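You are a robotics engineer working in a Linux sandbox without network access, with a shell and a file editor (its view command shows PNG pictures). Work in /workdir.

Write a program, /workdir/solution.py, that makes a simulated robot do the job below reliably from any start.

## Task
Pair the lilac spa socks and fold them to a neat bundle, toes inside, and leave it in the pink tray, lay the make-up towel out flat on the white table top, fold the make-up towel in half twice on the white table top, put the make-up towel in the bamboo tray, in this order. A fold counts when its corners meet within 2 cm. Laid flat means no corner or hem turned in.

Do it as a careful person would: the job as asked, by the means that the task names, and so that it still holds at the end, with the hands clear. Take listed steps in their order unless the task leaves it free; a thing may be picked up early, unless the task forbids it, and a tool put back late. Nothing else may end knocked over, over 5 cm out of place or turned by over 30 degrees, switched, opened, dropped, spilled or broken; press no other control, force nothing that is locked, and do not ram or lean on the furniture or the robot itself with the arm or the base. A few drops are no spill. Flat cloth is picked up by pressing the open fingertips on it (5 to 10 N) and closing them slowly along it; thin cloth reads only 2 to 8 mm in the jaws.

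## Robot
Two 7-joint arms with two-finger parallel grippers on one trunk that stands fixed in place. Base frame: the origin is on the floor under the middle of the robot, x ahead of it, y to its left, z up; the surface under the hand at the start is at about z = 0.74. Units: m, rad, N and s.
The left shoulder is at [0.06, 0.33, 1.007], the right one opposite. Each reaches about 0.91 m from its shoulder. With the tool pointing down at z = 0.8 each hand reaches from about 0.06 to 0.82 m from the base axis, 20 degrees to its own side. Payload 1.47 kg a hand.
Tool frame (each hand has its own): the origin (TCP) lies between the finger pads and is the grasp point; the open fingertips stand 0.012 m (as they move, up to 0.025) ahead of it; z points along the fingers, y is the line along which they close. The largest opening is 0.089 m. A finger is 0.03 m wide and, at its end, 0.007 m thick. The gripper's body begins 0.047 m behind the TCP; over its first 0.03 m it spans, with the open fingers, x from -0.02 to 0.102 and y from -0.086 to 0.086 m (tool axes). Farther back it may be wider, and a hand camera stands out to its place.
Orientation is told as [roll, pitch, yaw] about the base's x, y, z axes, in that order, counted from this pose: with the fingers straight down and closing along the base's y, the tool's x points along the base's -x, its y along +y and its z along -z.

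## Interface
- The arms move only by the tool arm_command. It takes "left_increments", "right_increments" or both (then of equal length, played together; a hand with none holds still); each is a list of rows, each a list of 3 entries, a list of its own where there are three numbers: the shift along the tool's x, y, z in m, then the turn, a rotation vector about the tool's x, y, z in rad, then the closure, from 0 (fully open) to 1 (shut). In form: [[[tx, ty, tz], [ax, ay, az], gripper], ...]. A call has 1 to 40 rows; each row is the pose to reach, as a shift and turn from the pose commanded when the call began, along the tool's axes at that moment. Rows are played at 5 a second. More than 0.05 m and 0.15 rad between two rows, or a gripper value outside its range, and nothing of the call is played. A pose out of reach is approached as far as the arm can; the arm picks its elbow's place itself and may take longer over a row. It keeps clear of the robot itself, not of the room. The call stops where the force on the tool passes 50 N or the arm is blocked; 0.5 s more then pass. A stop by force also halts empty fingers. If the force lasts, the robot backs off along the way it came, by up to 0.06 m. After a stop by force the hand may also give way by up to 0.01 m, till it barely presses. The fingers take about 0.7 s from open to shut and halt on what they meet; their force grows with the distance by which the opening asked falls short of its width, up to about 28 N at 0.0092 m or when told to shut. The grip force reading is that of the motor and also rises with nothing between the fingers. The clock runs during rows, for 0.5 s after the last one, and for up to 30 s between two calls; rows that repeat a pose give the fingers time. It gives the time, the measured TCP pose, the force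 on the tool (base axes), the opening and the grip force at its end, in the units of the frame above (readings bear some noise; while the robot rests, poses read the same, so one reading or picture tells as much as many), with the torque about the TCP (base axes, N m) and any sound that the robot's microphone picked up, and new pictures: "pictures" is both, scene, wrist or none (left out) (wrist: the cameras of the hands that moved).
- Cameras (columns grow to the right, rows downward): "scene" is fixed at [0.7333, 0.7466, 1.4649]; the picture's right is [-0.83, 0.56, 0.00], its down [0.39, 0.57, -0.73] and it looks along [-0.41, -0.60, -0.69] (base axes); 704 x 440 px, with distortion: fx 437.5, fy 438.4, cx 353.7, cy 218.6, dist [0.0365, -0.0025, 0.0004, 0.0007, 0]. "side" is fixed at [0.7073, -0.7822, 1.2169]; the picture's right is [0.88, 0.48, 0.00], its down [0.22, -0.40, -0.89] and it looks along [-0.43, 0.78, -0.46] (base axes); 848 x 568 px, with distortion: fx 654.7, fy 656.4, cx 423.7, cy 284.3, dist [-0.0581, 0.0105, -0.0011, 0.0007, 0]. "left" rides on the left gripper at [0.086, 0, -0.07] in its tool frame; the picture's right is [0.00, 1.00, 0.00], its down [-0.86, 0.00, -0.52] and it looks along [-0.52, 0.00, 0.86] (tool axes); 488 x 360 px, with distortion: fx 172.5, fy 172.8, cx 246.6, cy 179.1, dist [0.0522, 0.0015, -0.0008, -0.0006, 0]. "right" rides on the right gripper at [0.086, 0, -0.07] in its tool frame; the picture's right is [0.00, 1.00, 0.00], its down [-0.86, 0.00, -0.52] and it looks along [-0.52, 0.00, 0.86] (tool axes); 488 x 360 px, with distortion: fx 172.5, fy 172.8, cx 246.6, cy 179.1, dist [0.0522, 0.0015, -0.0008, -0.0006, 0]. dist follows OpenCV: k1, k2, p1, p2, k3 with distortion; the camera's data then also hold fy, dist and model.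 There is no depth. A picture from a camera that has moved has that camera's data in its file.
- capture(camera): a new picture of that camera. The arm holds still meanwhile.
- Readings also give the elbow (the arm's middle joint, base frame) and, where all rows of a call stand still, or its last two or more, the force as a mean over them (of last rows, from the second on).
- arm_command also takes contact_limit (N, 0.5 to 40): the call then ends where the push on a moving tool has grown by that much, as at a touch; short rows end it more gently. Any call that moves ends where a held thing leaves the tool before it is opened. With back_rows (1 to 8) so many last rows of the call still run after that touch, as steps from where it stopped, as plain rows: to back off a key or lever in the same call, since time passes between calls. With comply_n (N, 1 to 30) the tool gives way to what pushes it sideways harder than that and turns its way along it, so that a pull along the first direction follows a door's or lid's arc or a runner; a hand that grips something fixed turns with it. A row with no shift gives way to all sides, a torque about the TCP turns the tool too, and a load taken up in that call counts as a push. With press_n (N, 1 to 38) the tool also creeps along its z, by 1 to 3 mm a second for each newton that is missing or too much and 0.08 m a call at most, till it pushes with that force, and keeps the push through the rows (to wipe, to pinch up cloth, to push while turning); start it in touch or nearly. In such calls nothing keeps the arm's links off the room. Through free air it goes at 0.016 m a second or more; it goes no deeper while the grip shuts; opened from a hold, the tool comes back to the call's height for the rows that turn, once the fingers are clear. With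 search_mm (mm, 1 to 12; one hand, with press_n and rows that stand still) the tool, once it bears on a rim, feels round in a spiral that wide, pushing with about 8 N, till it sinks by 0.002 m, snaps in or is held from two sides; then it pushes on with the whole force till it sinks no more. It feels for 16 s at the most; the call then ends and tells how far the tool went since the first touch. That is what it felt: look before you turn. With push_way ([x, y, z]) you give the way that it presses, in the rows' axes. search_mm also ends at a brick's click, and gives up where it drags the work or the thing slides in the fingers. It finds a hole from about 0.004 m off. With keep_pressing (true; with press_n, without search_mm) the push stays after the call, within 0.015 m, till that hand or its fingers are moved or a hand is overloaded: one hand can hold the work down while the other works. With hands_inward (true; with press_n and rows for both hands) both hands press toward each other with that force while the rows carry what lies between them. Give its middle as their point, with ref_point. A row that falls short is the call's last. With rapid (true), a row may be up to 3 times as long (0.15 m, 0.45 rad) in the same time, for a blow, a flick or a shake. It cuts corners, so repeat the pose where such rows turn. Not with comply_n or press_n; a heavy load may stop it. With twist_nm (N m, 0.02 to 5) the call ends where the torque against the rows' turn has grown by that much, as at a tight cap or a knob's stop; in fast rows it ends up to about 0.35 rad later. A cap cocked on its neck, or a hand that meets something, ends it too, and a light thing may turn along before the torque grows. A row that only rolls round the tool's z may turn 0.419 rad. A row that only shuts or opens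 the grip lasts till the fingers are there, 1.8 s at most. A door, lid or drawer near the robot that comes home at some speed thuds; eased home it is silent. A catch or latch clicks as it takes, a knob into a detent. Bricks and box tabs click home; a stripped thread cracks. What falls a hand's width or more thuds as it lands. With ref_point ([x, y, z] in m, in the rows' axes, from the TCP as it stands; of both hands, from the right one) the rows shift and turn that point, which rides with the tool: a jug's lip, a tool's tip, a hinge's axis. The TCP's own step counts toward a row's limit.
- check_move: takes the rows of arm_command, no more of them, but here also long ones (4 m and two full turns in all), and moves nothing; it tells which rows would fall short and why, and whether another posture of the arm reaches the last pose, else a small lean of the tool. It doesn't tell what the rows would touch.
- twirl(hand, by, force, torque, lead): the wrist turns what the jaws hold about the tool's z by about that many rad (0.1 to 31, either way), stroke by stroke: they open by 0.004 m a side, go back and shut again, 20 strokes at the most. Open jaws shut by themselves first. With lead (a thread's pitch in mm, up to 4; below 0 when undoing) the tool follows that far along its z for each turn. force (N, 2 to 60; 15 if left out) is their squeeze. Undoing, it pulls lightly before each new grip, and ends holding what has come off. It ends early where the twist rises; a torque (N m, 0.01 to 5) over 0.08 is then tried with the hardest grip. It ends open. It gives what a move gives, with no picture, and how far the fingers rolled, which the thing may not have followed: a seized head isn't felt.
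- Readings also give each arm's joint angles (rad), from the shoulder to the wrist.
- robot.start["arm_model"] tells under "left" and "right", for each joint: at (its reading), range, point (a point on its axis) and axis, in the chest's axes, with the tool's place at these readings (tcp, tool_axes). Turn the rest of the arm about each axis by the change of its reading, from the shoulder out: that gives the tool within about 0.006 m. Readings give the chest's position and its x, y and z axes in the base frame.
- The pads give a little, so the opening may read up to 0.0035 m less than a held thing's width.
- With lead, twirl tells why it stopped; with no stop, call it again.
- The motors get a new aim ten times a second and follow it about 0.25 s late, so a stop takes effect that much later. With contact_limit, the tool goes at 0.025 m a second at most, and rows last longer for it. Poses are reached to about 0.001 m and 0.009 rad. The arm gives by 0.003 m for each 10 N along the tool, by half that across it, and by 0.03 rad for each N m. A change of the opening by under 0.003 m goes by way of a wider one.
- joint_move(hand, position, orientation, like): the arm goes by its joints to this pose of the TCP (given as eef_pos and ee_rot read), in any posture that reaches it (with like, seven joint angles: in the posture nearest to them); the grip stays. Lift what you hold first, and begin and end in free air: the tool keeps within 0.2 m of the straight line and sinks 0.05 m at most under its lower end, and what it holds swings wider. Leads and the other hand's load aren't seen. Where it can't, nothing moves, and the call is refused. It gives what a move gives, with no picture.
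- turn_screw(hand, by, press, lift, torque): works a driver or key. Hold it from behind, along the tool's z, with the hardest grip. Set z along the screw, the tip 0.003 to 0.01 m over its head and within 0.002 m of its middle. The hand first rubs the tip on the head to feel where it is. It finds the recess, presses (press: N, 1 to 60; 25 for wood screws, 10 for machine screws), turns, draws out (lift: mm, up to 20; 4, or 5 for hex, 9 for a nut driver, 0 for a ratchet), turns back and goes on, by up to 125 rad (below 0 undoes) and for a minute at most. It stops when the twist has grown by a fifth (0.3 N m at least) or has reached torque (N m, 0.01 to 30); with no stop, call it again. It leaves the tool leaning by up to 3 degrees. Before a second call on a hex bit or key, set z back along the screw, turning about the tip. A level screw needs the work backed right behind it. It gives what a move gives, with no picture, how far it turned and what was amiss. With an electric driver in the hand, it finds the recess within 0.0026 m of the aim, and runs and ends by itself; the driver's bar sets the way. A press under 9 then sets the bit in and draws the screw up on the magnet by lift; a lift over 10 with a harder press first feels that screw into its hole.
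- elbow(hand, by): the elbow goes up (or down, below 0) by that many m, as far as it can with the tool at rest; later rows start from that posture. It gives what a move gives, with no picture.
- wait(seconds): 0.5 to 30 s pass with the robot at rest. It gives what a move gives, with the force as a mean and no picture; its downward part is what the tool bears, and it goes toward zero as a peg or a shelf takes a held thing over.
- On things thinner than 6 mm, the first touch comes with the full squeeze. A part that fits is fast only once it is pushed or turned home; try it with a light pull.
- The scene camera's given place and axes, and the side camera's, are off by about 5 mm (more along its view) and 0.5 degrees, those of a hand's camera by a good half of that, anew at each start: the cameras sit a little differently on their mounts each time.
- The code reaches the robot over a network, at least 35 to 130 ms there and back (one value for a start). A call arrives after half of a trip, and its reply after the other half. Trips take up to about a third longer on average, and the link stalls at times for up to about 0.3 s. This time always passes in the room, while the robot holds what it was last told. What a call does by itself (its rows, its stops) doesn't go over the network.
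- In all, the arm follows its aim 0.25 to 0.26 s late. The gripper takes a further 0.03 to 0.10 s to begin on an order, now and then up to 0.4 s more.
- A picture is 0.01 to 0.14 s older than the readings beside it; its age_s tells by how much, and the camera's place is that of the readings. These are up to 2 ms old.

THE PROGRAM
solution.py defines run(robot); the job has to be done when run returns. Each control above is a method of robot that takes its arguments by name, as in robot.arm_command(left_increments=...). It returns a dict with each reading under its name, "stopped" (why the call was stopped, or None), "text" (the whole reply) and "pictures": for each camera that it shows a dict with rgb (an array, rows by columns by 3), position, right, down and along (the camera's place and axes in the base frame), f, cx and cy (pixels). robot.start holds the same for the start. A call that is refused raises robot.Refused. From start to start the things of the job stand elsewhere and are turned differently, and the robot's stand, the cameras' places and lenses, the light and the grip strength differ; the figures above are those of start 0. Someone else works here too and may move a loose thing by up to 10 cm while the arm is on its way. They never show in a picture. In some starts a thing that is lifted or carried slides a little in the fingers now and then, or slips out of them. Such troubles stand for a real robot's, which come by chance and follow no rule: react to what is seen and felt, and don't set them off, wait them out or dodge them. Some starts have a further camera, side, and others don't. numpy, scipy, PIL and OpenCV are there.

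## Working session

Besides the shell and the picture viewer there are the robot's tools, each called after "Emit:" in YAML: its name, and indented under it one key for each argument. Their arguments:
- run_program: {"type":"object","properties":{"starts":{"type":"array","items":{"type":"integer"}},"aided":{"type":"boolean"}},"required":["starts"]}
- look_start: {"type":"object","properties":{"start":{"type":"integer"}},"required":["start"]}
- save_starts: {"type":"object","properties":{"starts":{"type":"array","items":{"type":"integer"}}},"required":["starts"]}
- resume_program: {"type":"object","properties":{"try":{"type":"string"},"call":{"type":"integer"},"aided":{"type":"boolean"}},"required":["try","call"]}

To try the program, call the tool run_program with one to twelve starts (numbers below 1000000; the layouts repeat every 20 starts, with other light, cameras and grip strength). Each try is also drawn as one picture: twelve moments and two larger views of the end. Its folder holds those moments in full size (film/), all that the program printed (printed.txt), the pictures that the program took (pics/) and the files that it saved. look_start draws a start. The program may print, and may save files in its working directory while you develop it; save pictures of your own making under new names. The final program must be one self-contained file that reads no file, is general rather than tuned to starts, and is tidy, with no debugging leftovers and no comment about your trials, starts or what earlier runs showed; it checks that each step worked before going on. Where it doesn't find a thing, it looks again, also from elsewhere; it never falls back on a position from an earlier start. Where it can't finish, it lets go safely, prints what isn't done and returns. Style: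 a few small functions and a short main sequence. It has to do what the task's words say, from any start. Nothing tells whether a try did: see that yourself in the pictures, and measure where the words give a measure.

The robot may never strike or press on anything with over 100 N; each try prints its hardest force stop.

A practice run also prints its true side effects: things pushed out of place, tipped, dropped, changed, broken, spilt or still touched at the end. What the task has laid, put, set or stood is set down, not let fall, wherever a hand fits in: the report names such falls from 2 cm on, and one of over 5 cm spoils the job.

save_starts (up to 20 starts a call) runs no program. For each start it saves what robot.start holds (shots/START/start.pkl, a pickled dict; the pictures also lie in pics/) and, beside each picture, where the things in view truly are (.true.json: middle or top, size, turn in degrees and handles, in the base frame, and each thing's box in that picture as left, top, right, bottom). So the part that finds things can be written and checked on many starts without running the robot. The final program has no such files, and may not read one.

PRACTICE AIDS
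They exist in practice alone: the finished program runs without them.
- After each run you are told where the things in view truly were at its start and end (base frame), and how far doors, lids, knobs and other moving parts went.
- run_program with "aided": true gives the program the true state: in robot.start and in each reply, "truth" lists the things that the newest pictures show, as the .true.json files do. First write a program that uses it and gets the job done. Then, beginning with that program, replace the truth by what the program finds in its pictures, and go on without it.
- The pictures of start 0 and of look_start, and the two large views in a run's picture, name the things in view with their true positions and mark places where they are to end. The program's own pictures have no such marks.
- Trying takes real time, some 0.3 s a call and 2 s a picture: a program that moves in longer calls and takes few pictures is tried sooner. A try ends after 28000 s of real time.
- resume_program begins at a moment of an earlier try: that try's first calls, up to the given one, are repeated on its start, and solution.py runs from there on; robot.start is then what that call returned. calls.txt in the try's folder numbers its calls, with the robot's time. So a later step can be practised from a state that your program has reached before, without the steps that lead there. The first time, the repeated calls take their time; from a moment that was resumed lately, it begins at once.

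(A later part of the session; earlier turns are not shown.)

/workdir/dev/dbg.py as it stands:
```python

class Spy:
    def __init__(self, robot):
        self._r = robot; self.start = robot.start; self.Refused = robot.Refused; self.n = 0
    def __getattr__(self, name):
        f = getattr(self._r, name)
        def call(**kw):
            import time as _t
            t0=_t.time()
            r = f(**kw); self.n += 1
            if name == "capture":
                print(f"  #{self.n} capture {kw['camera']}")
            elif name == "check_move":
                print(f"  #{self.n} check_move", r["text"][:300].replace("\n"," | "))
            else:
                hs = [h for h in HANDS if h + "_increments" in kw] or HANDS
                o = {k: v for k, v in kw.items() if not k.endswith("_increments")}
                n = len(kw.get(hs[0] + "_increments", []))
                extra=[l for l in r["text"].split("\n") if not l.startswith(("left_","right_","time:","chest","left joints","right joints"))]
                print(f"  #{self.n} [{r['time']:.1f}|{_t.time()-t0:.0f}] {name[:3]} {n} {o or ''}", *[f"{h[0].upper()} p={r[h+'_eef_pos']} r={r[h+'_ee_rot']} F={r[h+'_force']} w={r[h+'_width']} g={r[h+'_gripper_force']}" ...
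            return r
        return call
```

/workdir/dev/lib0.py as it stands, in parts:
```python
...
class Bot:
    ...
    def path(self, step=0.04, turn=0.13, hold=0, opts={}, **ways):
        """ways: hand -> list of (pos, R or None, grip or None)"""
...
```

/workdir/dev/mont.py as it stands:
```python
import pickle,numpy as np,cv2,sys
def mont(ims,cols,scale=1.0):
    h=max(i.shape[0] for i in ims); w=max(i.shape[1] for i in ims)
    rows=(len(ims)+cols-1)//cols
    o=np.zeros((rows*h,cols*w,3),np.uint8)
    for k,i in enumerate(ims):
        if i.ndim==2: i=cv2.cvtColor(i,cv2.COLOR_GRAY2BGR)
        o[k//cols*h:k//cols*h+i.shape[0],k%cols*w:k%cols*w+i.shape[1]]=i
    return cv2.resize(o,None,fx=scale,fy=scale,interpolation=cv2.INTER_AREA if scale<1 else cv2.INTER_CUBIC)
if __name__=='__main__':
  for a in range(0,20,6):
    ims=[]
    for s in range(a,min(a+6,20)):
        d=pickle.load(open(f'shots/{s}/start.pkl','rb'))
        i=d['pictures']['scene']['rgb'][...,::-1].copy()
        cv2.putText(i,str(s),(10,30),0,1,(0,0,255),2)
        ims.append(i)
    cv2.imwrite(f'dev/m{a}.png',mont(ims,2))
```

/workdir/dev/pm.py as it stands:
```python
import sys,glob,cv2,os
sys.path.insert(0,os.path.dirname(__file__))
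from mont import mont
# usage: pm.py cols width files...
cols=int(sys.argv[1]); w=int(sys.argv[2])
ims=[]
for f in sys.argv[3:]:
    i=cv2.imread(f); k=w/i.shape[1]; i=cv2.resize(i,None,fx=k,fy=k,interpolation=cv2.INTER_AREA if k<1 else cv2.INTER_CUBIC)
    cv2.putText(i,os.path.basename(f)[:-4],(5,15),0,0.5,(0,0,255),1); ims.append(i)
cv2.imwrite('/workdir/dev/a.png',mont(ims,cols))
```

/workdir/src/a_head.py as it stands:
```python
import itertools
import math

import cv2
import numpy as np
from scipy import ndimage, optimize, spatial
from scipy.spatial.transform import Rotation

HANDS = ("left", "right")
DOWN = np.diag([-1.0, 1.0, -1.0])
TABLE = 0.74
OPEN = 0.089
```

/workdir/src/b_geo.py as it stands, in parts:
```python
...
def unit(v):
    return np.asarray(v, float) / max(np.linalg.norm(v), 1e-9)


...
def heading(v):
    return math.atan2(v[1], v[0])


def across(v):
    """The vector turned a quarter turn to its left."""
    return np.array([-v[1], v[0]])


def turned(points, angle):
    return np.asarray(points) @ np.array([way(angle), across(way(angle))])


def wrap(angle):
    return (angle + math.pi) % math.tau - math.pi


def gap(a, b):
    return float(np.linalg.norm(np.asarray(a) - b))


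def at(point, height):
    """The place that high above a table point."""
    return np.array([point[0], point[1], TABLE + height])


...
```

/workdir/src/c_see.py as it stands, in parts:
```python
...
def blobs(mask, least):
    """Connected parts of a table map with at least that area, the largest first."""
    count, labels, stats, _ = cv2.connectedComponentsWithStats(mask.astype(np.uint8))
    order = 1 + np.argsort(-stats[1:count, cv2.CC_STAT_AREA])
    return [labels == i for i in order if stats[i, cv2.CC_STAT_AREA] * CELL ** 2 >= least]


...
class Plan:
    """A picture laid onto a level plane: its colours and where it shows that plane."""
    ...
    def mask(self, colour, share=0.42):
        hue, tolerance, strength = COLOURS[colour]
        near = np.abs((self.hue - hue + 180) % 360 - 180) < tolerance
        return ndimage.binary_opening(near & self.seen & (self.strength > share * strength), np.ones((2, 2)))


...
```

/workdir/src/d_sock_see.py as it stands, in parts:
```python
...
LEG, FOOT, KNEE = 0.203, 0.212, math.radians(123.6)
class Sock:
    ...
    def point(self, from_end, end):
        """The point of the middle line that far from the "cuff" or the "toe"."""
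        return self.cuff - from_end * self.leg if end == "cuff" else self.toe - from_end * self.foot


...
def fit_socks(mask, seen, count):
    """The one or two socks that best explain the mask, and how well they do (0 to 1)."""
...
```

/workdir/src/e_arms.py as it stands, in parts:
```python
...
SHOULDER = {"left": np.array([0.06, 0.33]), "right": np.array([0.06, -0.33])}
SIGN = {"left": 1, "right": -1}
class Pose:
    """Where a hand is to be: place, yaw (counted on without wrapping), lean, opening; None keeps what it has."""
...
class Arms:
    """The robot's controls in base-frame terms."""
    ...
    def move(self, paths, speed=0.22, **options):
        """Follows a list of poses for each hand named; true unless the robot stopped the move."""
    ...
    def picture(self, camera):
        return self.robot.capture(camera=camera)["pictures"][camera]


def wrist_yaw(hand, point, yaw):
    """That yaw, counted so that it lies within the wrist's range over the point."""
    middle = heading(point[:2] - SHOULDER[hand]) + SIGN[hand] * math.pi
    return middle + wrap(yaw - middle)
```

Emit:
run_program:
  starts: [0,3]

```text
start 0: the program ran to its end; ended at 28 s after 24 calls; force stops 0; side effects: none; picture: runs/003_start0/film.png
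truly, at the start (base frame, m): pink tray top [0.316, 0.382, 0.746], turned -83.0 degrees; lilac spa sock middle [0.583, -0.013, 0.743]; lilac spa sock middle [0.325, 0.016, 0.743]; make-up towel middle [0.328, -0.29, 0.761]; white table top top [0.584, -0.1, 0.74], turned -90.0 degrees; bamboo tray top [0.569, 0.375, 0.746], turned -90.0 degrees; bamboo tray middle [0.569, 0.375, 0.757], turned -90.0 degrees; pink tray middle [0.316, 0.382, 0.757], turned -83.0 degrees
truly, at the end (base frame, m): pink tray top [0.316, 0.382, 0.746], turned -83.0 degrees; lilac spa sock middle [0.586, -0.013, 0.742]; lilac spa sock middle [0.537, 0.001, 0.749]; make-up towel middle [0.328, -0.29, 0.761]; white table top top [0.584, -0.1, 0.74], turned -90.0 degrees; bamboo tray top [0.569, 0.375, 0.746], turned -90.0 degrees; bamboo tray middle [0.569, 0.375, 0.757], turned -90.0 degrees; pink tray middle [0.316, 0.382, 0.757], turned -83.0 degrees
  #1 [1.3|2] arm 3  L p=[0.4193, 0.1505, 1.1001] r=[0.0, -0.098, -0.002] F=[-0.2, 1.1, -0.3] w=0.0891 g=0.0 R p=[0.4202, -0.1494, 1.1007] r=[0.0, -0.1, -0.003] F=[0.7, -0.8, -0.6] w=0.0885 g=0.0
  #2 capture left
  #3 capture right
0.9493045938948763 [(array([ 2.75065353e-01,  3.97335879e-04,  1.45563052e+00, -7.26441681e-01]), -1), (array([ 0.62980067, -0.02495779,  1.72900389,  3.9167268 ]), 1)]
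  #4 [6.2|5] arm 15  L p=[0.3306, 0.185, 0.8599] r=[-0.003, 0.0, 1.911] F=[0.7, 0.2, 0.3] w=0.0438 g=0.0 R p=[0.4272, -0.0914, 0.8594] r=[0.003, 0.0, -1.232] F=[0.2, 0.0, -0.4] w=0.0436 g=0.1
  #5 [7.4|2] arm 3  L p=[0.329, 0.186, 0.7759] r=[-0.001, -0.002, 1.911] F=[-0.2, -0.7, 0.5] w=0.0438 g=0.0 R p=[0.4253, -0.0906, 0.7768] r=[-0.002, 0.0, -1.231] F=[0.2, -0.7, -0.8] w=0.0436 g=0.1
  #6 capture left
  #7 capture right
  #8 [8.7|2] arm 2 {'press_n': 6} L p=[0.3295, 0.1862, 0.7711] r=[-0.003, 0.0, 1.911] F=[-1.0, 0.0, 0.3] w=0.0438 g=0.0 R p=[0.4253, -0.09, 0.7715] r=[-0.002, 0.0, -1.229] F=[-0.3, 0.4, -0.8] w=0.0436 g=0.1
  #9 [11.7|12] arm 4 {'press_n': 6} L p=[0.3304, 0.1854, 0.7668] r=[-0.003, 0.002, 1.909] F=[-1.4, -0.6, 4.9] w=0.002 g=27.7 R p=[0.4263, -0.0898, 0.7668] r=[-0.002, 0.002, -1.232] F=[0.4, 0.4, 4.2] w=0.0014 g=27.5
  #10 capture left
  #11 capture right
  #12 [14.2|10] arm 8  L p=[0.2409, 0.1579, 0.9359] r=[-0.001, 0.0, 1.909] F=[-0.6, 0.0, -0.1] w=0.002 g=27.5 R p=[0.3397, -0.1206, 0.9377] r=[-0.003, 0.002, -1.231] F=[-0.4, 0.3, -0.2] w=0.0014 g=27.9
  #13 capture left
  #14 capture right
  #15 capture side
  #16 [21.8|33] arm 32  L p=[0.5697, 0.1598, 0.7789] r=[-0.003, 0.0, 1.285] F=[0.6, 0.2, -1.1] w=0.002 g=28.2 R p=[0.4809, -0.1261, 0.7757] r=[0.0, 0.0, -1.864] F=[0.8, 0.7, 0.8] w=0.0014 g=28.2
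  #17 capture left
  #18 capture right
  #19 capture side
  #20 [24.2|10] arm 4  L p=[0.5602, 0.1614, 0.8199] r=[-0.003, 0.0, 1.285] F=[0.7, 0.0, -1.1] w=0.03 g=0.1 R p=[0.4777, -0.1213, 0.8214] r=[0.0, 0.0, -1.864] F=[0.4, 0.4, -0.3] w=0.0296 g=0.1
  #21 [27.7|4] arm 14  L p=[0.5003, 0.1496, 0.9998] r=[0.0, 0.0, -0.007] F=[1.4, -0.2, -0.2] w=0.0891 g=0.1 R p=[0.5003, -0.1494, 0.9997] r=[0.0, -0.002, 0.005] F=[0.6, 0.0, 0.7] w=0.0888 g=0.0
  #22 capture left
  #23 capture right
  #24 capture side

start 3: the program ran to its end; ended at 29 s after 24 calls; force stops 0; side effects: none; picture: runs/003_start3/film.png
truly, at the start (base frame, m): pink tray top [0.361, 0.381, 0.746], turned -85.0 degrees; lilac spa sock middle [0.424, 0.012, 0.743]; lilac spa sock middle [0.634, 0.017, 0.743]; make-up towel middle [0.44, -0.282, 0.762]; white table top top [0.634, -0.1, 0.74], turned -90.0 degrees; bamboo tray top [0.619, 0.375, 0.746], turned -90.0 degrees; pink tray middle [0.361, 0.381, 0.757], turned -85.0 degrees; bamboo tray middle [0.619, 0.375, 0.757], turned -90.0 degrees
truly, at the end (base frame, m): pink tray top [0.361, 0.381, 0.746], turned -85.0 degrees; lilac spa sock middle [0.715, 0.009, 0.75]; lilac spa sock middle [0.634, 0.017, 0.743]; make-up towel middle [0.44, -0.282, 0.762]; white table top top [0.634, -0.1, 0.74], turned -90.0 degrees; bamboo tray top [0.619, 0.375, 0.746], turned -90.0 degrees; bamboo tray middle [0.619, 0.375, 0.757], turned -90.0 degrees; pink tray middle [0.361, 0.381, 0.757], turned -85.0 degrees
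  #1 [2.0|2] arm 3  L p=[0.4198, 0.1495, 1.1001] r=[-0.002, -0.101, 0.002] F=[1.0, 0.1, -0.5] w=0.0887 g=0.0 R p=[0.4205, -0.1503, 1.1004] r=[0.0, -0.101, 0.0] F=[0.6, 0.3, -0.2] w=0.0889 g=0.1
  #2 capture left
  #3 capture right
0.9677473921623908 [(array([4.74849535e-01, 3.21253359e-03, 1.89479053e+00, 4.06753535e+00]), 1), (array([0.68073022, 0.00889914, 1.89254584, 4.08149849]), 1)]
  #4 [7.2|5] arm 14  L p=[0.3831, 0.1763, 0.8595] r=[0.005, -0.001, 1.431] F=[0.5, 0.4, 0.0] w=0.0446 g=0.1 R p=[0.3426, -0.1152, 0.8601] r=[-0.002, -0.002, -1.708] F=[-0.8, 0.6, 0.7] w=0.0435 g=0.0
  #5 [8.3|2] arm 3  L p=[0.3822, 0.1752, 0.7769] r=[0.007, -0.002, 1.431] F=[0.9, -0.1, 0.0] w=0.0446 g=0.1 R p=[0.3438, -0.1161, 0.7754] r=[-0.002, -0.003, -1.708] F=[0.9, 0.0, 0.5] w=0.0435 g=0.0
  #6 capture left
  #7 capture right
  #8 [9.4|2] arm 2 {'press_n': 6} L p=[0.3824, 0.1751, 0.7716] r=[0.005, -0.002, 1.431] F=[0.1, -0.3, 1.1] w=0.0446 g=0.1 R p=[0.344, -0.1159, 0.7702] r=[-0.002, -0.002, -1.708] F=[-0.3, -0.3, -0.1] w=0.0435 g=0.1
  #9 [16.4|29] arm 4 {'press_n': 6} L p=[0.3846, 0.1745, 0.7667] r=[-0.002, 0.002, 1.435] F=[-0.4, 0.9, 8.6] w=0.0023 g=27.8 R p=[0.3459, -0.1153, 0.7668] r=[0.003, 0.0, -1.704] F=[1.0, -0.9, 5.3] w=0.0016 g=28.1
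  #10 capture left
  #11 capture right
  #12 [18.8|23] arm 8  L p=[0.4741, 0.1627, 0.9359] r=[0.006, 0.002, 1.435] F=[0.2, -0.8, 0.5] w=0.0023 g=27.9 R p=[0.4357, -0.1295, 0.9369] r=[0.0, -0.004, -1.703] F=[0.1, -0.5, 0.0] w=0.0016 g=28.0
  #13 capture left
  #14 capture right
  #15 capture side
  #16 [22.2|27] arm 23  L p=[0.7379, 0.1604, 0.9405] r=[0.002, -0.003, 1.444] F=[0.0, 0.1, 0.9] w=0.0023 g=27.5 R p=[0.7074, -0.1343, 0.9401] r=[-0.002, -0.002, -1.703] F=[0.0, 0.9, 0.0] w=0.0016 g=27.5 left hand out of reach, approached as far as the arm can: row 12 (row 12: the arm is stretched; short by 0.009 m and 0.0 rad)
  #17 capture left
  #18 capture right
  #19 capture side
  #20 [25.8|9] arm 12  L p=[0.5828, 0.1815, 0.8213] r=[-0.002, -0.004, 1.443] F=[-1.2, 0.2, -0.3] w=0.0305 g=0.1 R p=[0.5463, -0.1104, 0.8209] r=[0.002, -0.002, -1.703] F=[0.0, -0.1, 0.8] w=0.0296 g=0.0
  #21 [29.1|3] arm 13  L p=[0.5007, 0.151, 1.0002] r=[-0.002, 0.0, -0.004] F=[-0.6, -0.8, 0.0] w=0.0888 g=0.0 R p=[0.4998, -0.151, 0.9997] r=[0.005, -0.001, -0.002] F=[-1.2, 1.3, 0.6] w=0.0888 g=0.0
  #22 capture left
  #23 capture right
  #24 capture side
```

```bash
cd /workdir; ls runs; cat runs/003*/printed.txt; ls runs/003*/pics/*.png
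```

```text
002_start0
003_start0
003_start3
  #1 [1.3|2] arm 3  L p=[0.4193, 0.1505, 1.1001] r=[0.0, -0.098, -0.002] F=[-0.2, 1.1, -0.3] w=0.0891 g=0.0 R p=[0.4202, -0.1494, 1.1007] r=[0.0, -0.1, -0.003] F=[0.7, -0.8, -0.6] w=0.0885 g=0.0
  #2 capture left
  #3 capture right
0.9493045938948763 [(array([ 2.75065353e-01,  3.97335879e-04,  1.45563052e+00, -7.26441681e-01]), -1), (array([ 0.62980067, -0.02495779,  1.72900389,  3.9167268 ]), 1)]
  #4 [6.2|5] arm 15  L p=[0.3306, 0.185, 0.8599] r=[-0.003, 0.0, 1.911] F=[0.7, 0.2, 0.3] w=0.0438 g=0.0 R p=[0.4272, -0.0914, 0.8594] r=[0.003, 0.0, -1.232] F=[0.2, 0.0, -0.4] w=0.0436 g=0.1
  #5 [7.4|2] arm 3  L p=[0.329, 0.186, 0.7759] r=[-0.001, -0.002, 1.911] F=[-0.2, -0.7, 0.5] w=0.0438 g=0.0 R p=[0.4253, -0.0906, 0.7768] r=[-0.002, 0.0, -1.231] F=[0.2, -0.7, -0.8] w=0.0436 g=0.1
  #6 capture left
  #7 capture right
  #8 [8.7|2] arm 2 {'press_n': 6} L p=[0.3295, 0.1862, 0.7711] r=[-0.003, 0.0, 1.911] F=[-1.0, 0.0, 0.3] w=0.0438 g=0.0 R p=[0.4253, -0.09, 0.7715] r=[-0.002, 0.0, -1.229] F=[-0.3, 0.4, -0.8] w=0.0436 g=0.1
  #9 [11.7|12] arm 4 {'press_n': 6} L p=[0.3304, 0.1854, 0.7668] r=[-0.003, 0.002, 1.909] F=[-1.4, -0.6, 4.9] w=0.002 g=27.7 R p=[0.4263, -0.0898, 0.7668] r=[-0.002, 0.002, -1.232] F=[0.4, 0.4, 4.2] w=0.0014 g=27.5
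  #10 capture left
  #11 capture right
  #12 [14.2|10] arm 8  L p=[0.2409, 0.1579, 0.9359] r=[-0.001, 0.0, 1.909] F=[-0.6, 0.0, -0.1] w=0.002 g=27.5 R p=[0.3397, -0.1206, 0.9377] r=[-0.003, 0.002, -1.231] F=[-0.4, 0.3, -0.2] w=0.0014 g=27.9
  #13 capture left
  #14 capture right
  #15 capture side
  #16 [21.8|33] arm 32  L p=[0.5697, 0.1598, 0.7789] r=[-0.003, 0.0, 1.285] F=[0.6, 0.2, -1.1] w=0.002 g=28.2 R p=[0.4809, -0.1261, 0.7757] r=[0.0, 0.0, -1.864] F=[0.8, 0.7, 0.8] w=0.0014 g=28.2
  #17 capture left
  #18 capture right
  #19 capture side
  #20 [24.2|10] arm 4  L p=[0.5602, 0.1614, 0.8199] r=[-0.003, 0.0, 1.285] F=[0.7, 0.0, -1.1] w=0.03 g=0.1 R p=[0.4777, -0.1213, 0.8214] r=[0.0, 0.0, -1.864] F=[0.4, 0.4, -0.3] w=0.0296 g=0.1
  #21 [27.7|4] arm 14  L p=[0.5003, 0.1496, 0.9998] r=[0.0, 0.0, -0.007] F=[1.4, -0.2, -0.2] w=0.0891 g=0.1 R p=[0.5003, -0.1494, 0.9997] r=[0.0, -0.002, 0.005] F=[0.6, 0.0, 0.7] w=0.0888 g=0.0
  #22 capture left
  #23 capture right
  #24 capture side
  #1 [2.0|2] arm 3  L p=[0.4198, 0.1495, 1.1001] r=[-0.002, -0.101, 0.002] F=[1.0, 0.1, -0.5] w=0.0887 g=0.0 R p=[0.4205, -0.1503, 1.1004] r=[0.0, -0.101, 0.0] F=[0.6, 0.3, -0.2] w=0.0889 g=0.1
  #2 capture left
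  #3 capture right
0.9677473921623908 [(array([4.74849535e-01, 3.21253359e-03, 1.89479053e+00, 4.06753535e+00]), 1), (array([0.68073022, 0.00889914, 1.89254584, 4.08149849]), 1)]
  #4 [7.2|5] arm 14  L p=[0.3831, 0.1763, 0.8595] r=[0.005, -0.001, 1.431] F=[0.5, 0.4, 0.0] w=0.0446 g=0.1 R p=[0.3426, -0.1152, 0.8601] r=[-0.002, -0.002, -1.708] F=[-0.8, 0.6, 0.7] w=0.0435 g=0.0
  #5 [8.3|2] arm 3  L p=[0.3822, 0.1752, 0.7769] r=[0.007, -0.002, 1.431] F=[0.9, -0.1, 0.0] w=0.0446 g=0.1 R p=[0.3438, -0.1161, 0.7754] r=[-0.002, -0.003, -1.708] F=[0.9, 0.0, 0.5] w=0.0435 g=0.0
  #6 capture left
  #7 capture right
  #8 [9.4|2] arm 2 {'press_n': 6} L p=[0.3824, 0.1751, 0.7716] r=[0.005, -0.002, 1.431] F=[0.1, -0.3, 1.1] w=0.0446 g=0.1 R p=[0.344, -0.1159, 0.7702] r=[-0.002, -0.002, -1.708] F=[-0.3, -0.3, -0.1] w=0.0435 g=0.1
  #9 [16.4|29] arm 4 {'press_n': 6} L p=[0.3846, 0.1745, 0.7667] r=[-0.002, 0.002, 1.435] F=[-0.4, 0.9, 8.6] w=0.0023 g=27.8 R p=[0.3459, -0.1153, 0.7668] r=[0.003, 0.0, -1.704] F=[1.0, -0.9, 5.3] w=0.0016 g=28.1
  #10 capture left
  #11 capture right
  #12 [18.8|23] arm 8  L p=[0.4741, 0.1627, 0.9359] r=[0.006, 0.002, 1.435] F=[0.2, -0.8, 0.5] w=0.0023 g=27.9 R p=[0.4357, -0.1295, 0.9369] r=[0.0, -0.004, -1.703] F=[0.1, -0.5, 0.0] w=0.0016 g=28.0
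  #13 capture left
  #14 capture right
  #15 capture side
  #16 [22.2|27] arm 23  L p=[0.7379, 0.1604, 0.9405] r=[0.002, -0.003, 1.444] F=[0.0, 0.1, 0.9] w=0.0023 g=27.5 R p=[0.7074, -0.1343, 0.9401] r=[-0.002, -0.002, -1.703] F=[0.0, 0.9, 0.0] w=0.0016 g=27.5 left hand out of reach, approached as far as the arm can: row 12 (row 12: the arm is stretched; short by 0.009 m and 0.0 rad)
  #17 capture left
  #18 capture right
  #19 capture side
  #20 [25.8|9] arm 12  L p=[0.5828, 0.1815, 0.8213] r=[-0.002, -0.004, 1.443] F=[-1.2, 0.2, -0.3] w=0.0305 g=0.1 R p=[0.5463, -0.1104, 0.8209] r=[0.002, -0.002, -1.703] F=[0.0, -0.1, 0.8] w=0.0296 g=0.0
  #21 [29.1|3] arm 13  L p=[0.5007, 0.151, 1.0002] r=[-0.002, 0.0, -0.004] F=[-0.6, -0.8, 0.0] w=0.0888 g=0.0 R p=[0.4998, -0.151, 0.9997] r=[0.005, -0.001, -0.002] F=[-1.2, 1.3, 0.6] w=0.0888 g=0.0
  #22 capture left
  #23 capture right
  #24 capture side
runs/003_start0/pics/000_left.png
runs/003_start0/pics/000_right.png
runs/003_start0/pics/000_scene.png
runs/003_start0/pics/000_side.png
runs/003_start0/pics/002_left.png
runs/003_start0/pics/003_right.png
runs/003_start0/pics/007_left.png
runs/003_start0/pics/008_right.png
runs/003_start0/pics/012_left.png
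runs/003_start0/pics/013_right.png
runs/003_start0/pics/015_left.png
runs/003_start0/pics/016_right.png
runs/003_start0/pics/017_side.png
runs/003_start0/pics/020_left.png
runs/003_start0/pics/021_right.png
runs/003_start0/pics/022_side.png
runs/003_start0/pics/026_left.png
runs/003_start0/pics/027_right.png
runs/003_start0/pics/028_side.png
runs/003_start3/pics/000_left.png
runs/003_start3/pics/000_right.png
runs/003_start3/pics/000_scene.png
runs/003_start3/pics/000_side.png
runs/003_start3/pics/002_left.png
runs/003_start3/pics/003_right.png
runs/003_start3/pics/007_left.png
runs/003_start3/pics/008_right.png
runs/003_start3/pics/012_left.png
runs/003_start3/pics/013_right.png
runs/003_start3/pics/015_left.png
runs/003_start3/pics/016_right.png
runs/003_start3/pics/017_side.png
runs/003_start3/pics/020_left.png
runs/003_start3/pics/021_right.png
runs/003_start3/pics/022_side.png
runs/003_start3/pics/026_left.png
runs/003_start3/pics/027_right.png
runs/003_start3/pics/028_side.png
```

```bash
cd /workdir/runs/003_start0/pics; python3 /workdir/dev/pm.py 3 470 002_left.png 007_left.png 008_right.png 012_left.png 013_right.png 017_side.png 020_left.png 022_side.png 028_side.png
```

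```text
(no output)
```

View /workdir/dev/a.png

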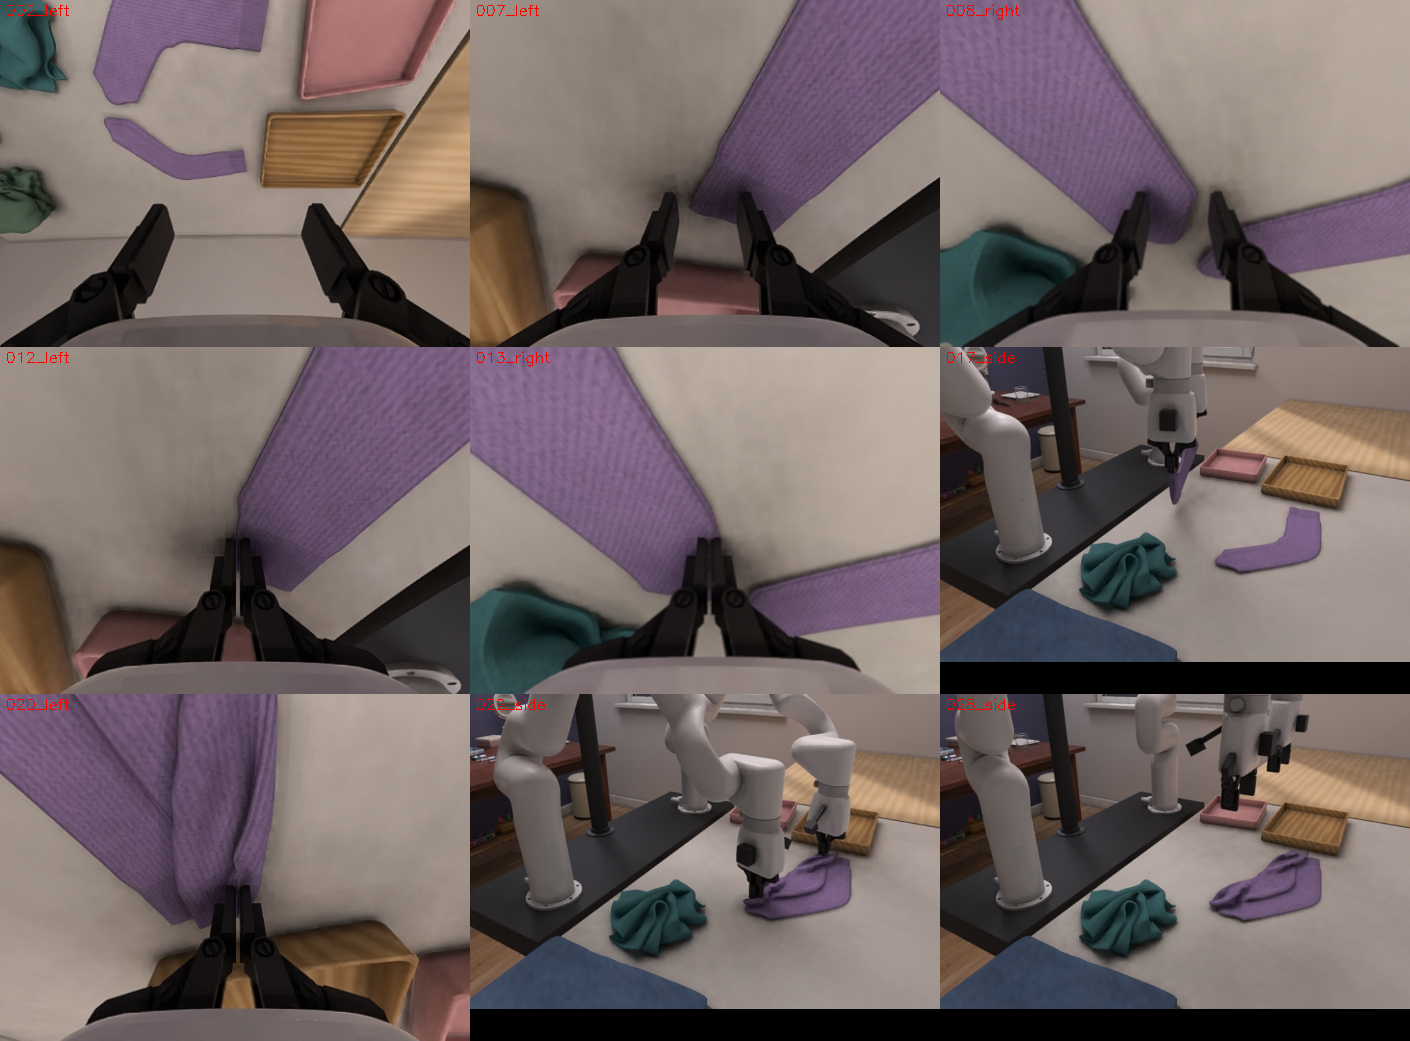

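```bash
cd /workdir; cat > dev/crop.py <<'E'
import sys,cv2,os,numpy as np
sys.path.insert(0,os.path.dirname(__file__))
from mont import mont
# usage: crop.py cols width file:x0,y0,x1,y1 ...
cols=int(sys.argv[1]); w=int(sys.argv[2]); ims=[]
for a in sys.argv[3:]:
    f,_,b=a.partition(':'); i=cv2.imread(f)
    if b: x0,y0,x1,y1=map(int,b.split(',')); i=i[y0:y1,x0:x1]
    k=w/i.shape[1]; i=cv2.resize(i,None,fx=k,fy=k,interpolation=cv2.INTER_AREA if k<1 else cv2.INTER_CUBIC)
    i=(255*(i/255.)**0.75).astype('u1')
    cv2.putText(i,os.path.basename(f)[:-4],(5,15),0,0.5,(0,0,255),1); ims.append(i)
cv2.imwrite('/workdir/dev/a.png',mont(ims,cols))
E
python3 - <<'E'
s=open('dev/dbg.py').read()
s=s.replace("class Spy:","""_log = open("log.txt", "w")
def dbg(*a, **k):
    print(*a, file=_log, flush=True)

class Spy:""").replace("                print(","                dbg(")
open('dev/dbg.py','w').write(s)
E
cd runs/003_start0/pics; python3 /workdir/dev/crop.py 3 440 012_left.png:170,130,330,290 015_left.png:130,60,370,300 016_right.png:130,60,370,300 017_side.png:330,130,510,310 ../../003_start3/pics/017_side.png ../../003_start3/pics/022_side.png
```

```text
(no output)
```

View /workdir/dev/a.png

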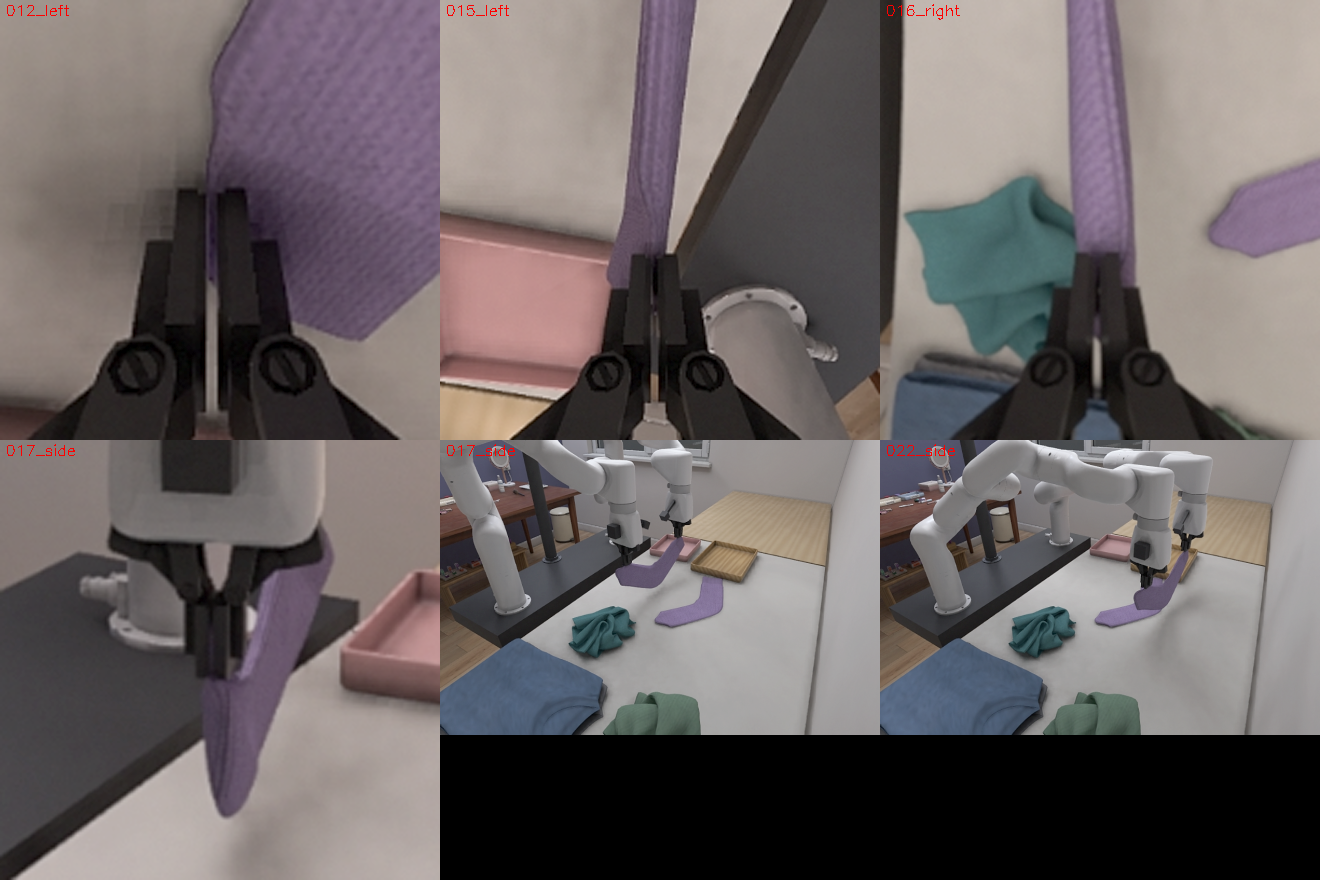

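```bash
cd /workdir/runs/003_start0/pics; python3 /workdir/dev/crop.py 3 440 026_left.png:20,0,320,200 027_right.png:170,0,470,200 028_side.png:450,260,720,440 021_right.png 022_side.png:450,260,720,440 ../../003_start3/pics/028_side.png:380,200,720,440
```

```text
(no output)
```

View /workdir/dev/a.png

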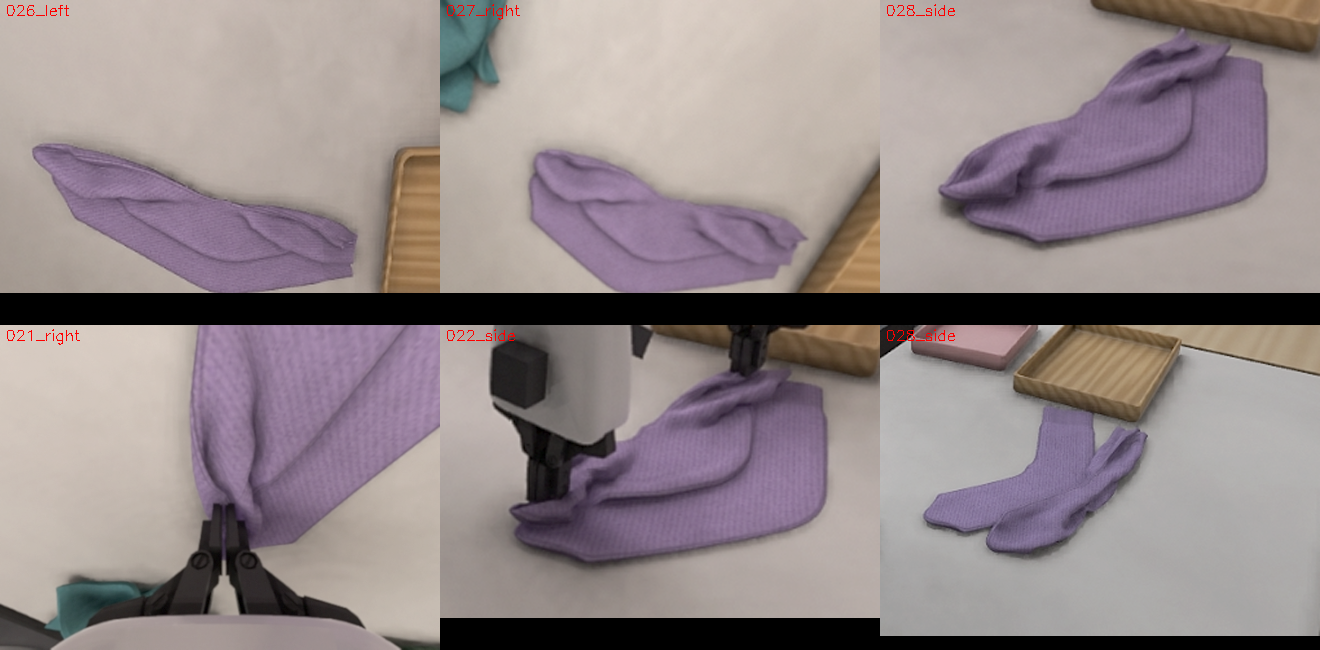

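```bash
cd /workdir; cat > dev/xc.py <<'E'

def yaw_for(hand, point, inward, prefer):
    ys=[wrist_yaw(hand, point, heading(inward)+s*math.pi/2) for s in (1,-1)]
    mid=heading(point[:2]-SHOULDER[hand])+SIGN[hand]*math.pi
    return min(ys,key=lambda y:abs(y-prefer)+10*(abs(y-mid)>2.7))

def local(sock, p):
    q=np.array(p)/1000*[1,sock.side]
    return sock.ankle+turned(q, sock.pose[2] if p[0]>0 else sock.pose[3]-sock.side*KNEE)

def pinch(A, grips, width=0.044, force=6, h0=0.034):
    A.move({h:[Pose(at(p,0.12),y,(0,0),width)] for h,(p,y) in grips.items()})
    A.move({h:[Pose(at(p,h0))]*2 for h,(p,y) in grips.items()},0.15)
    A.move({h:[Pose()]*3 for h in grips},press_n=force)
    A.move({h:[Pose(opening=w) for w in list(np.arange(width-0.015,0.004,-0.015))+[0,0]] for h in grips},press_n=force)

def survey(A,x=0.36,z=1.1):
    A.move({h:[Pose((x,0.15*SIGN[h],z),0.,(0.,0),OPEN)] for h in HANDS})
    return [Plan(A.picture(h),0.004) for h in HANDS]
def sockfit(P,n):
    m=P[0].mask('sock')|P[1].mask('sock'); m=np.any(blobs(m,0.002),0)
    socks,q=fit_socks(m,P[0].seen|P[1].seen,n)
    dbg(q,[(s.pose,s.side) for s in socks])
    return sorted(socks,key=lambda s:s.ankle[0])
E
cat > dev/e3.py <<'E'

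def run(robot):
    A=Arms(Spy(robot))
    A.yaw={'left':0.,'right':0.}
    socks=sockfit(survey(A),2)
    mv,base=socks if socks[0].ankle[0]<0.35 else socks[::-1]
    def grips(s):
        a,b=local(s,(195,38)),local(s,(-66,169))
        n=across(unit(b-a)); n*=np.sign(n@(s.ankle-a))
        return a,b,n
    a,b,n=grips(mv); ta,tb,tn=grips(base)
    order=['left','right'] if a[1]>b[1] else ['right','left']
    src=dict(zip(order,(a,b))); dst=dict(zip(order,(ta,tb)))
    yaw={h:yaw_for(h,src[h],n,SIGN[h]*1.5) for h in HANDS}
    dy=wrap(heading(tb-ta)-heading(b-a))
    pinch(A,{h:(src[h]+0.006*n,yaw[h]) for h in HANDS})
    A.move({h:[Pose(at(src[h]+0.01*n,0.06)),Pose(at(src[h]+0.08*n,0.21))] for h in HANDS},0.15)
    A.move({h:[Pose(at(dst[h]+0.19*tn,0.21),yaw[h]+dy,0.4*tn),Pose(at(dst[h]+0.18*tn,0.17))] for h in HANDS},0.15)
    A.picture('side')
    A.move({h:[Pose(at(dst[h]+0.035*tn,0.045)),Pose(at(dst[h]-0.008*tn,0.036))] for h in HANDS},0.10)
    A.picture('side')
    A.move({h:[Pose(opening=0.02),Pose(at(dst[h]-0.03*tn,0.08))] for h in HANDS},0.1)
    P=survey(A,0.45,1.05); A.picture('side')
    s=sockfit(P,1)[0]
    # toe fold
    fa=s.ankle+0.085*s.foot; fb=s.ankle+0.065*s.leg; u=unit(fb-fa)
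    for end,inward,target,piv,top in ((s.toe,-s.foot,fa+0.115*u,fa,0.012),(s.cuff,-s.leg,fa+0.005*u,fb,0.025)):
        h='left' if end[1]>s.ankle[1] else 'right'
        y=yaw_for(h,end,inward,SIGN[h]*math.pi)
        o='left' if h=='right' else 'right'
        A.move({o:[Pose((0.35,0.3*SIGN[o],1.05))]})
        pinch(A,{h:(end+0.012*inward,y)},0.06,7,0.04)
        A.picture(h); A.picture('side')
        L=gap(end,piv); t=unit(target-piv)
        dy=wrap(heading(t)-heading(inward))
        A.move({h:[Pose(at(end+0.25*L*inward,0.025+0.55*L)),Pose(at(piv,0.025+0.85*L),y+dy/2)]},0.1)
        A.picture(h); A.picture('side')
        A.move({h:[Pose(at(piv+0.7*(target-piv),0.03+top+0.4*L),y+dy,-0.3*t),Pose(at(target+0.012*t,0.03+top),None,-0.5*t)]},0.1)
        A.picture('side')
        A.move({h:[Pose(opening=0.03),Pose(at(target+0.04*t,0.1))]},0.1)
        survey(A,0.45,1.05); A.picture('side')
E
cat > dev/mk.sh <<'E'
cd /workdir; cat src/a_head.py src/b_geo.py src/c_see.py src/d_sock_see.py src/e_arms.py dev/dbg.py dev/xc.py dev/$1.py > solution.py; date
E
sh dev/mk.sh e3
```

```text
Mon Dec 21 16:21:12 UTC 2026
```

Emit:
run_program:
  starts: [0,5]

```text
start 0: the program ran to its end; ended at 96 s after 55 calls; force stops 0; side effects: none; picture: runs/004_start0/film.png
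truly, at the start (base frame, m): pink tray top [0.316, 0.382, 0.746], turned -83.0 degrees; lilac spa sock middle [0.583, -0.013, 0.743]; lilac spa sock middle [0.325, 0.016, 0.743]; make-up towel middle [0.328, -0.29, 0.761]; white table top top [0.584, -0.1, 0.74], turned -90.0 degrees; bamboo tray top [0.569, 0.375, 0.746], turned -90.0 degrees; bamboo tray middle [0.569, 0.375, 0.757], turned -90.0 degrees; pink tray middle [0.316, 0.382, 0.757], turned -83.0 degrees
truly, at the end (base frame, m): pink tray top [0.316, 0.382, 0.746], turned -83.0 degrees; lilac spa sock middle [0.561, -0.057, 0.75]; lilac spa sock middle [0.563, -0.021, 0.752]; make-up towel middle [0.328, -0.29, 0.761]; white table top top [0.584, -0.1, 0.74], turned -90.0 degrees; bamboo tray top [0.569, 0.375, 0.746], turned -90.0 degrees; bamboo tray middle [0.569, 0.375, 0.757], turned -90.0 degrees; pink tray middle [0.316, 0.382, 0.757], turned -83.0 degrees

start 5: the program ran to its end; ended at 99 s after 55 calls; force stops 0; side effects: none; picture: runs/004_start5/film.png
truly, at the start (base frame, m): pink tray top [0.332, 0.287, 0.746], turned -92.0 degrees; lilac spa sock middle [0.373, -0.049, 0.743]; lilac spa sock middle [0.584, -0.047, 0.743]; make-up towel middle [0.348, -0.364, 0.762]; white table top top [0.584, -0.15, 0.74], turned -90.0 degrees; bamboo tray top [0.574, 0.326, 0.746], turned -91.0 degrees; pink tray middle [0.332, 0.287, 0.757], turned -92.0 degrees; bamboo tray middle [0.574, 0.326, 0.757], turned -91.0 degrees
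truly, at the end (base frame, m): pink tray top [0.332, 0.287, 0.746], turned -92.0 degrees; lilac spa sock middle [0.387, -0.096, 0.747]; lilac spa sock middle [0.369, -0.063, 0.756]; make-up towel middle [0.349, -0.363, 0.761]; white table top top [0.584, -0.15, 0.74], turned -90.0 degrees; bamboo tray top [0.574, 0.326, 0.746], turned -91.0 degrees; pink tray middle [0.332, 0.287, 0.757], turned -92.0 degrees; bamboo tray middle [0.574, 0.326, 0.757], turned -91.0 degrees
```

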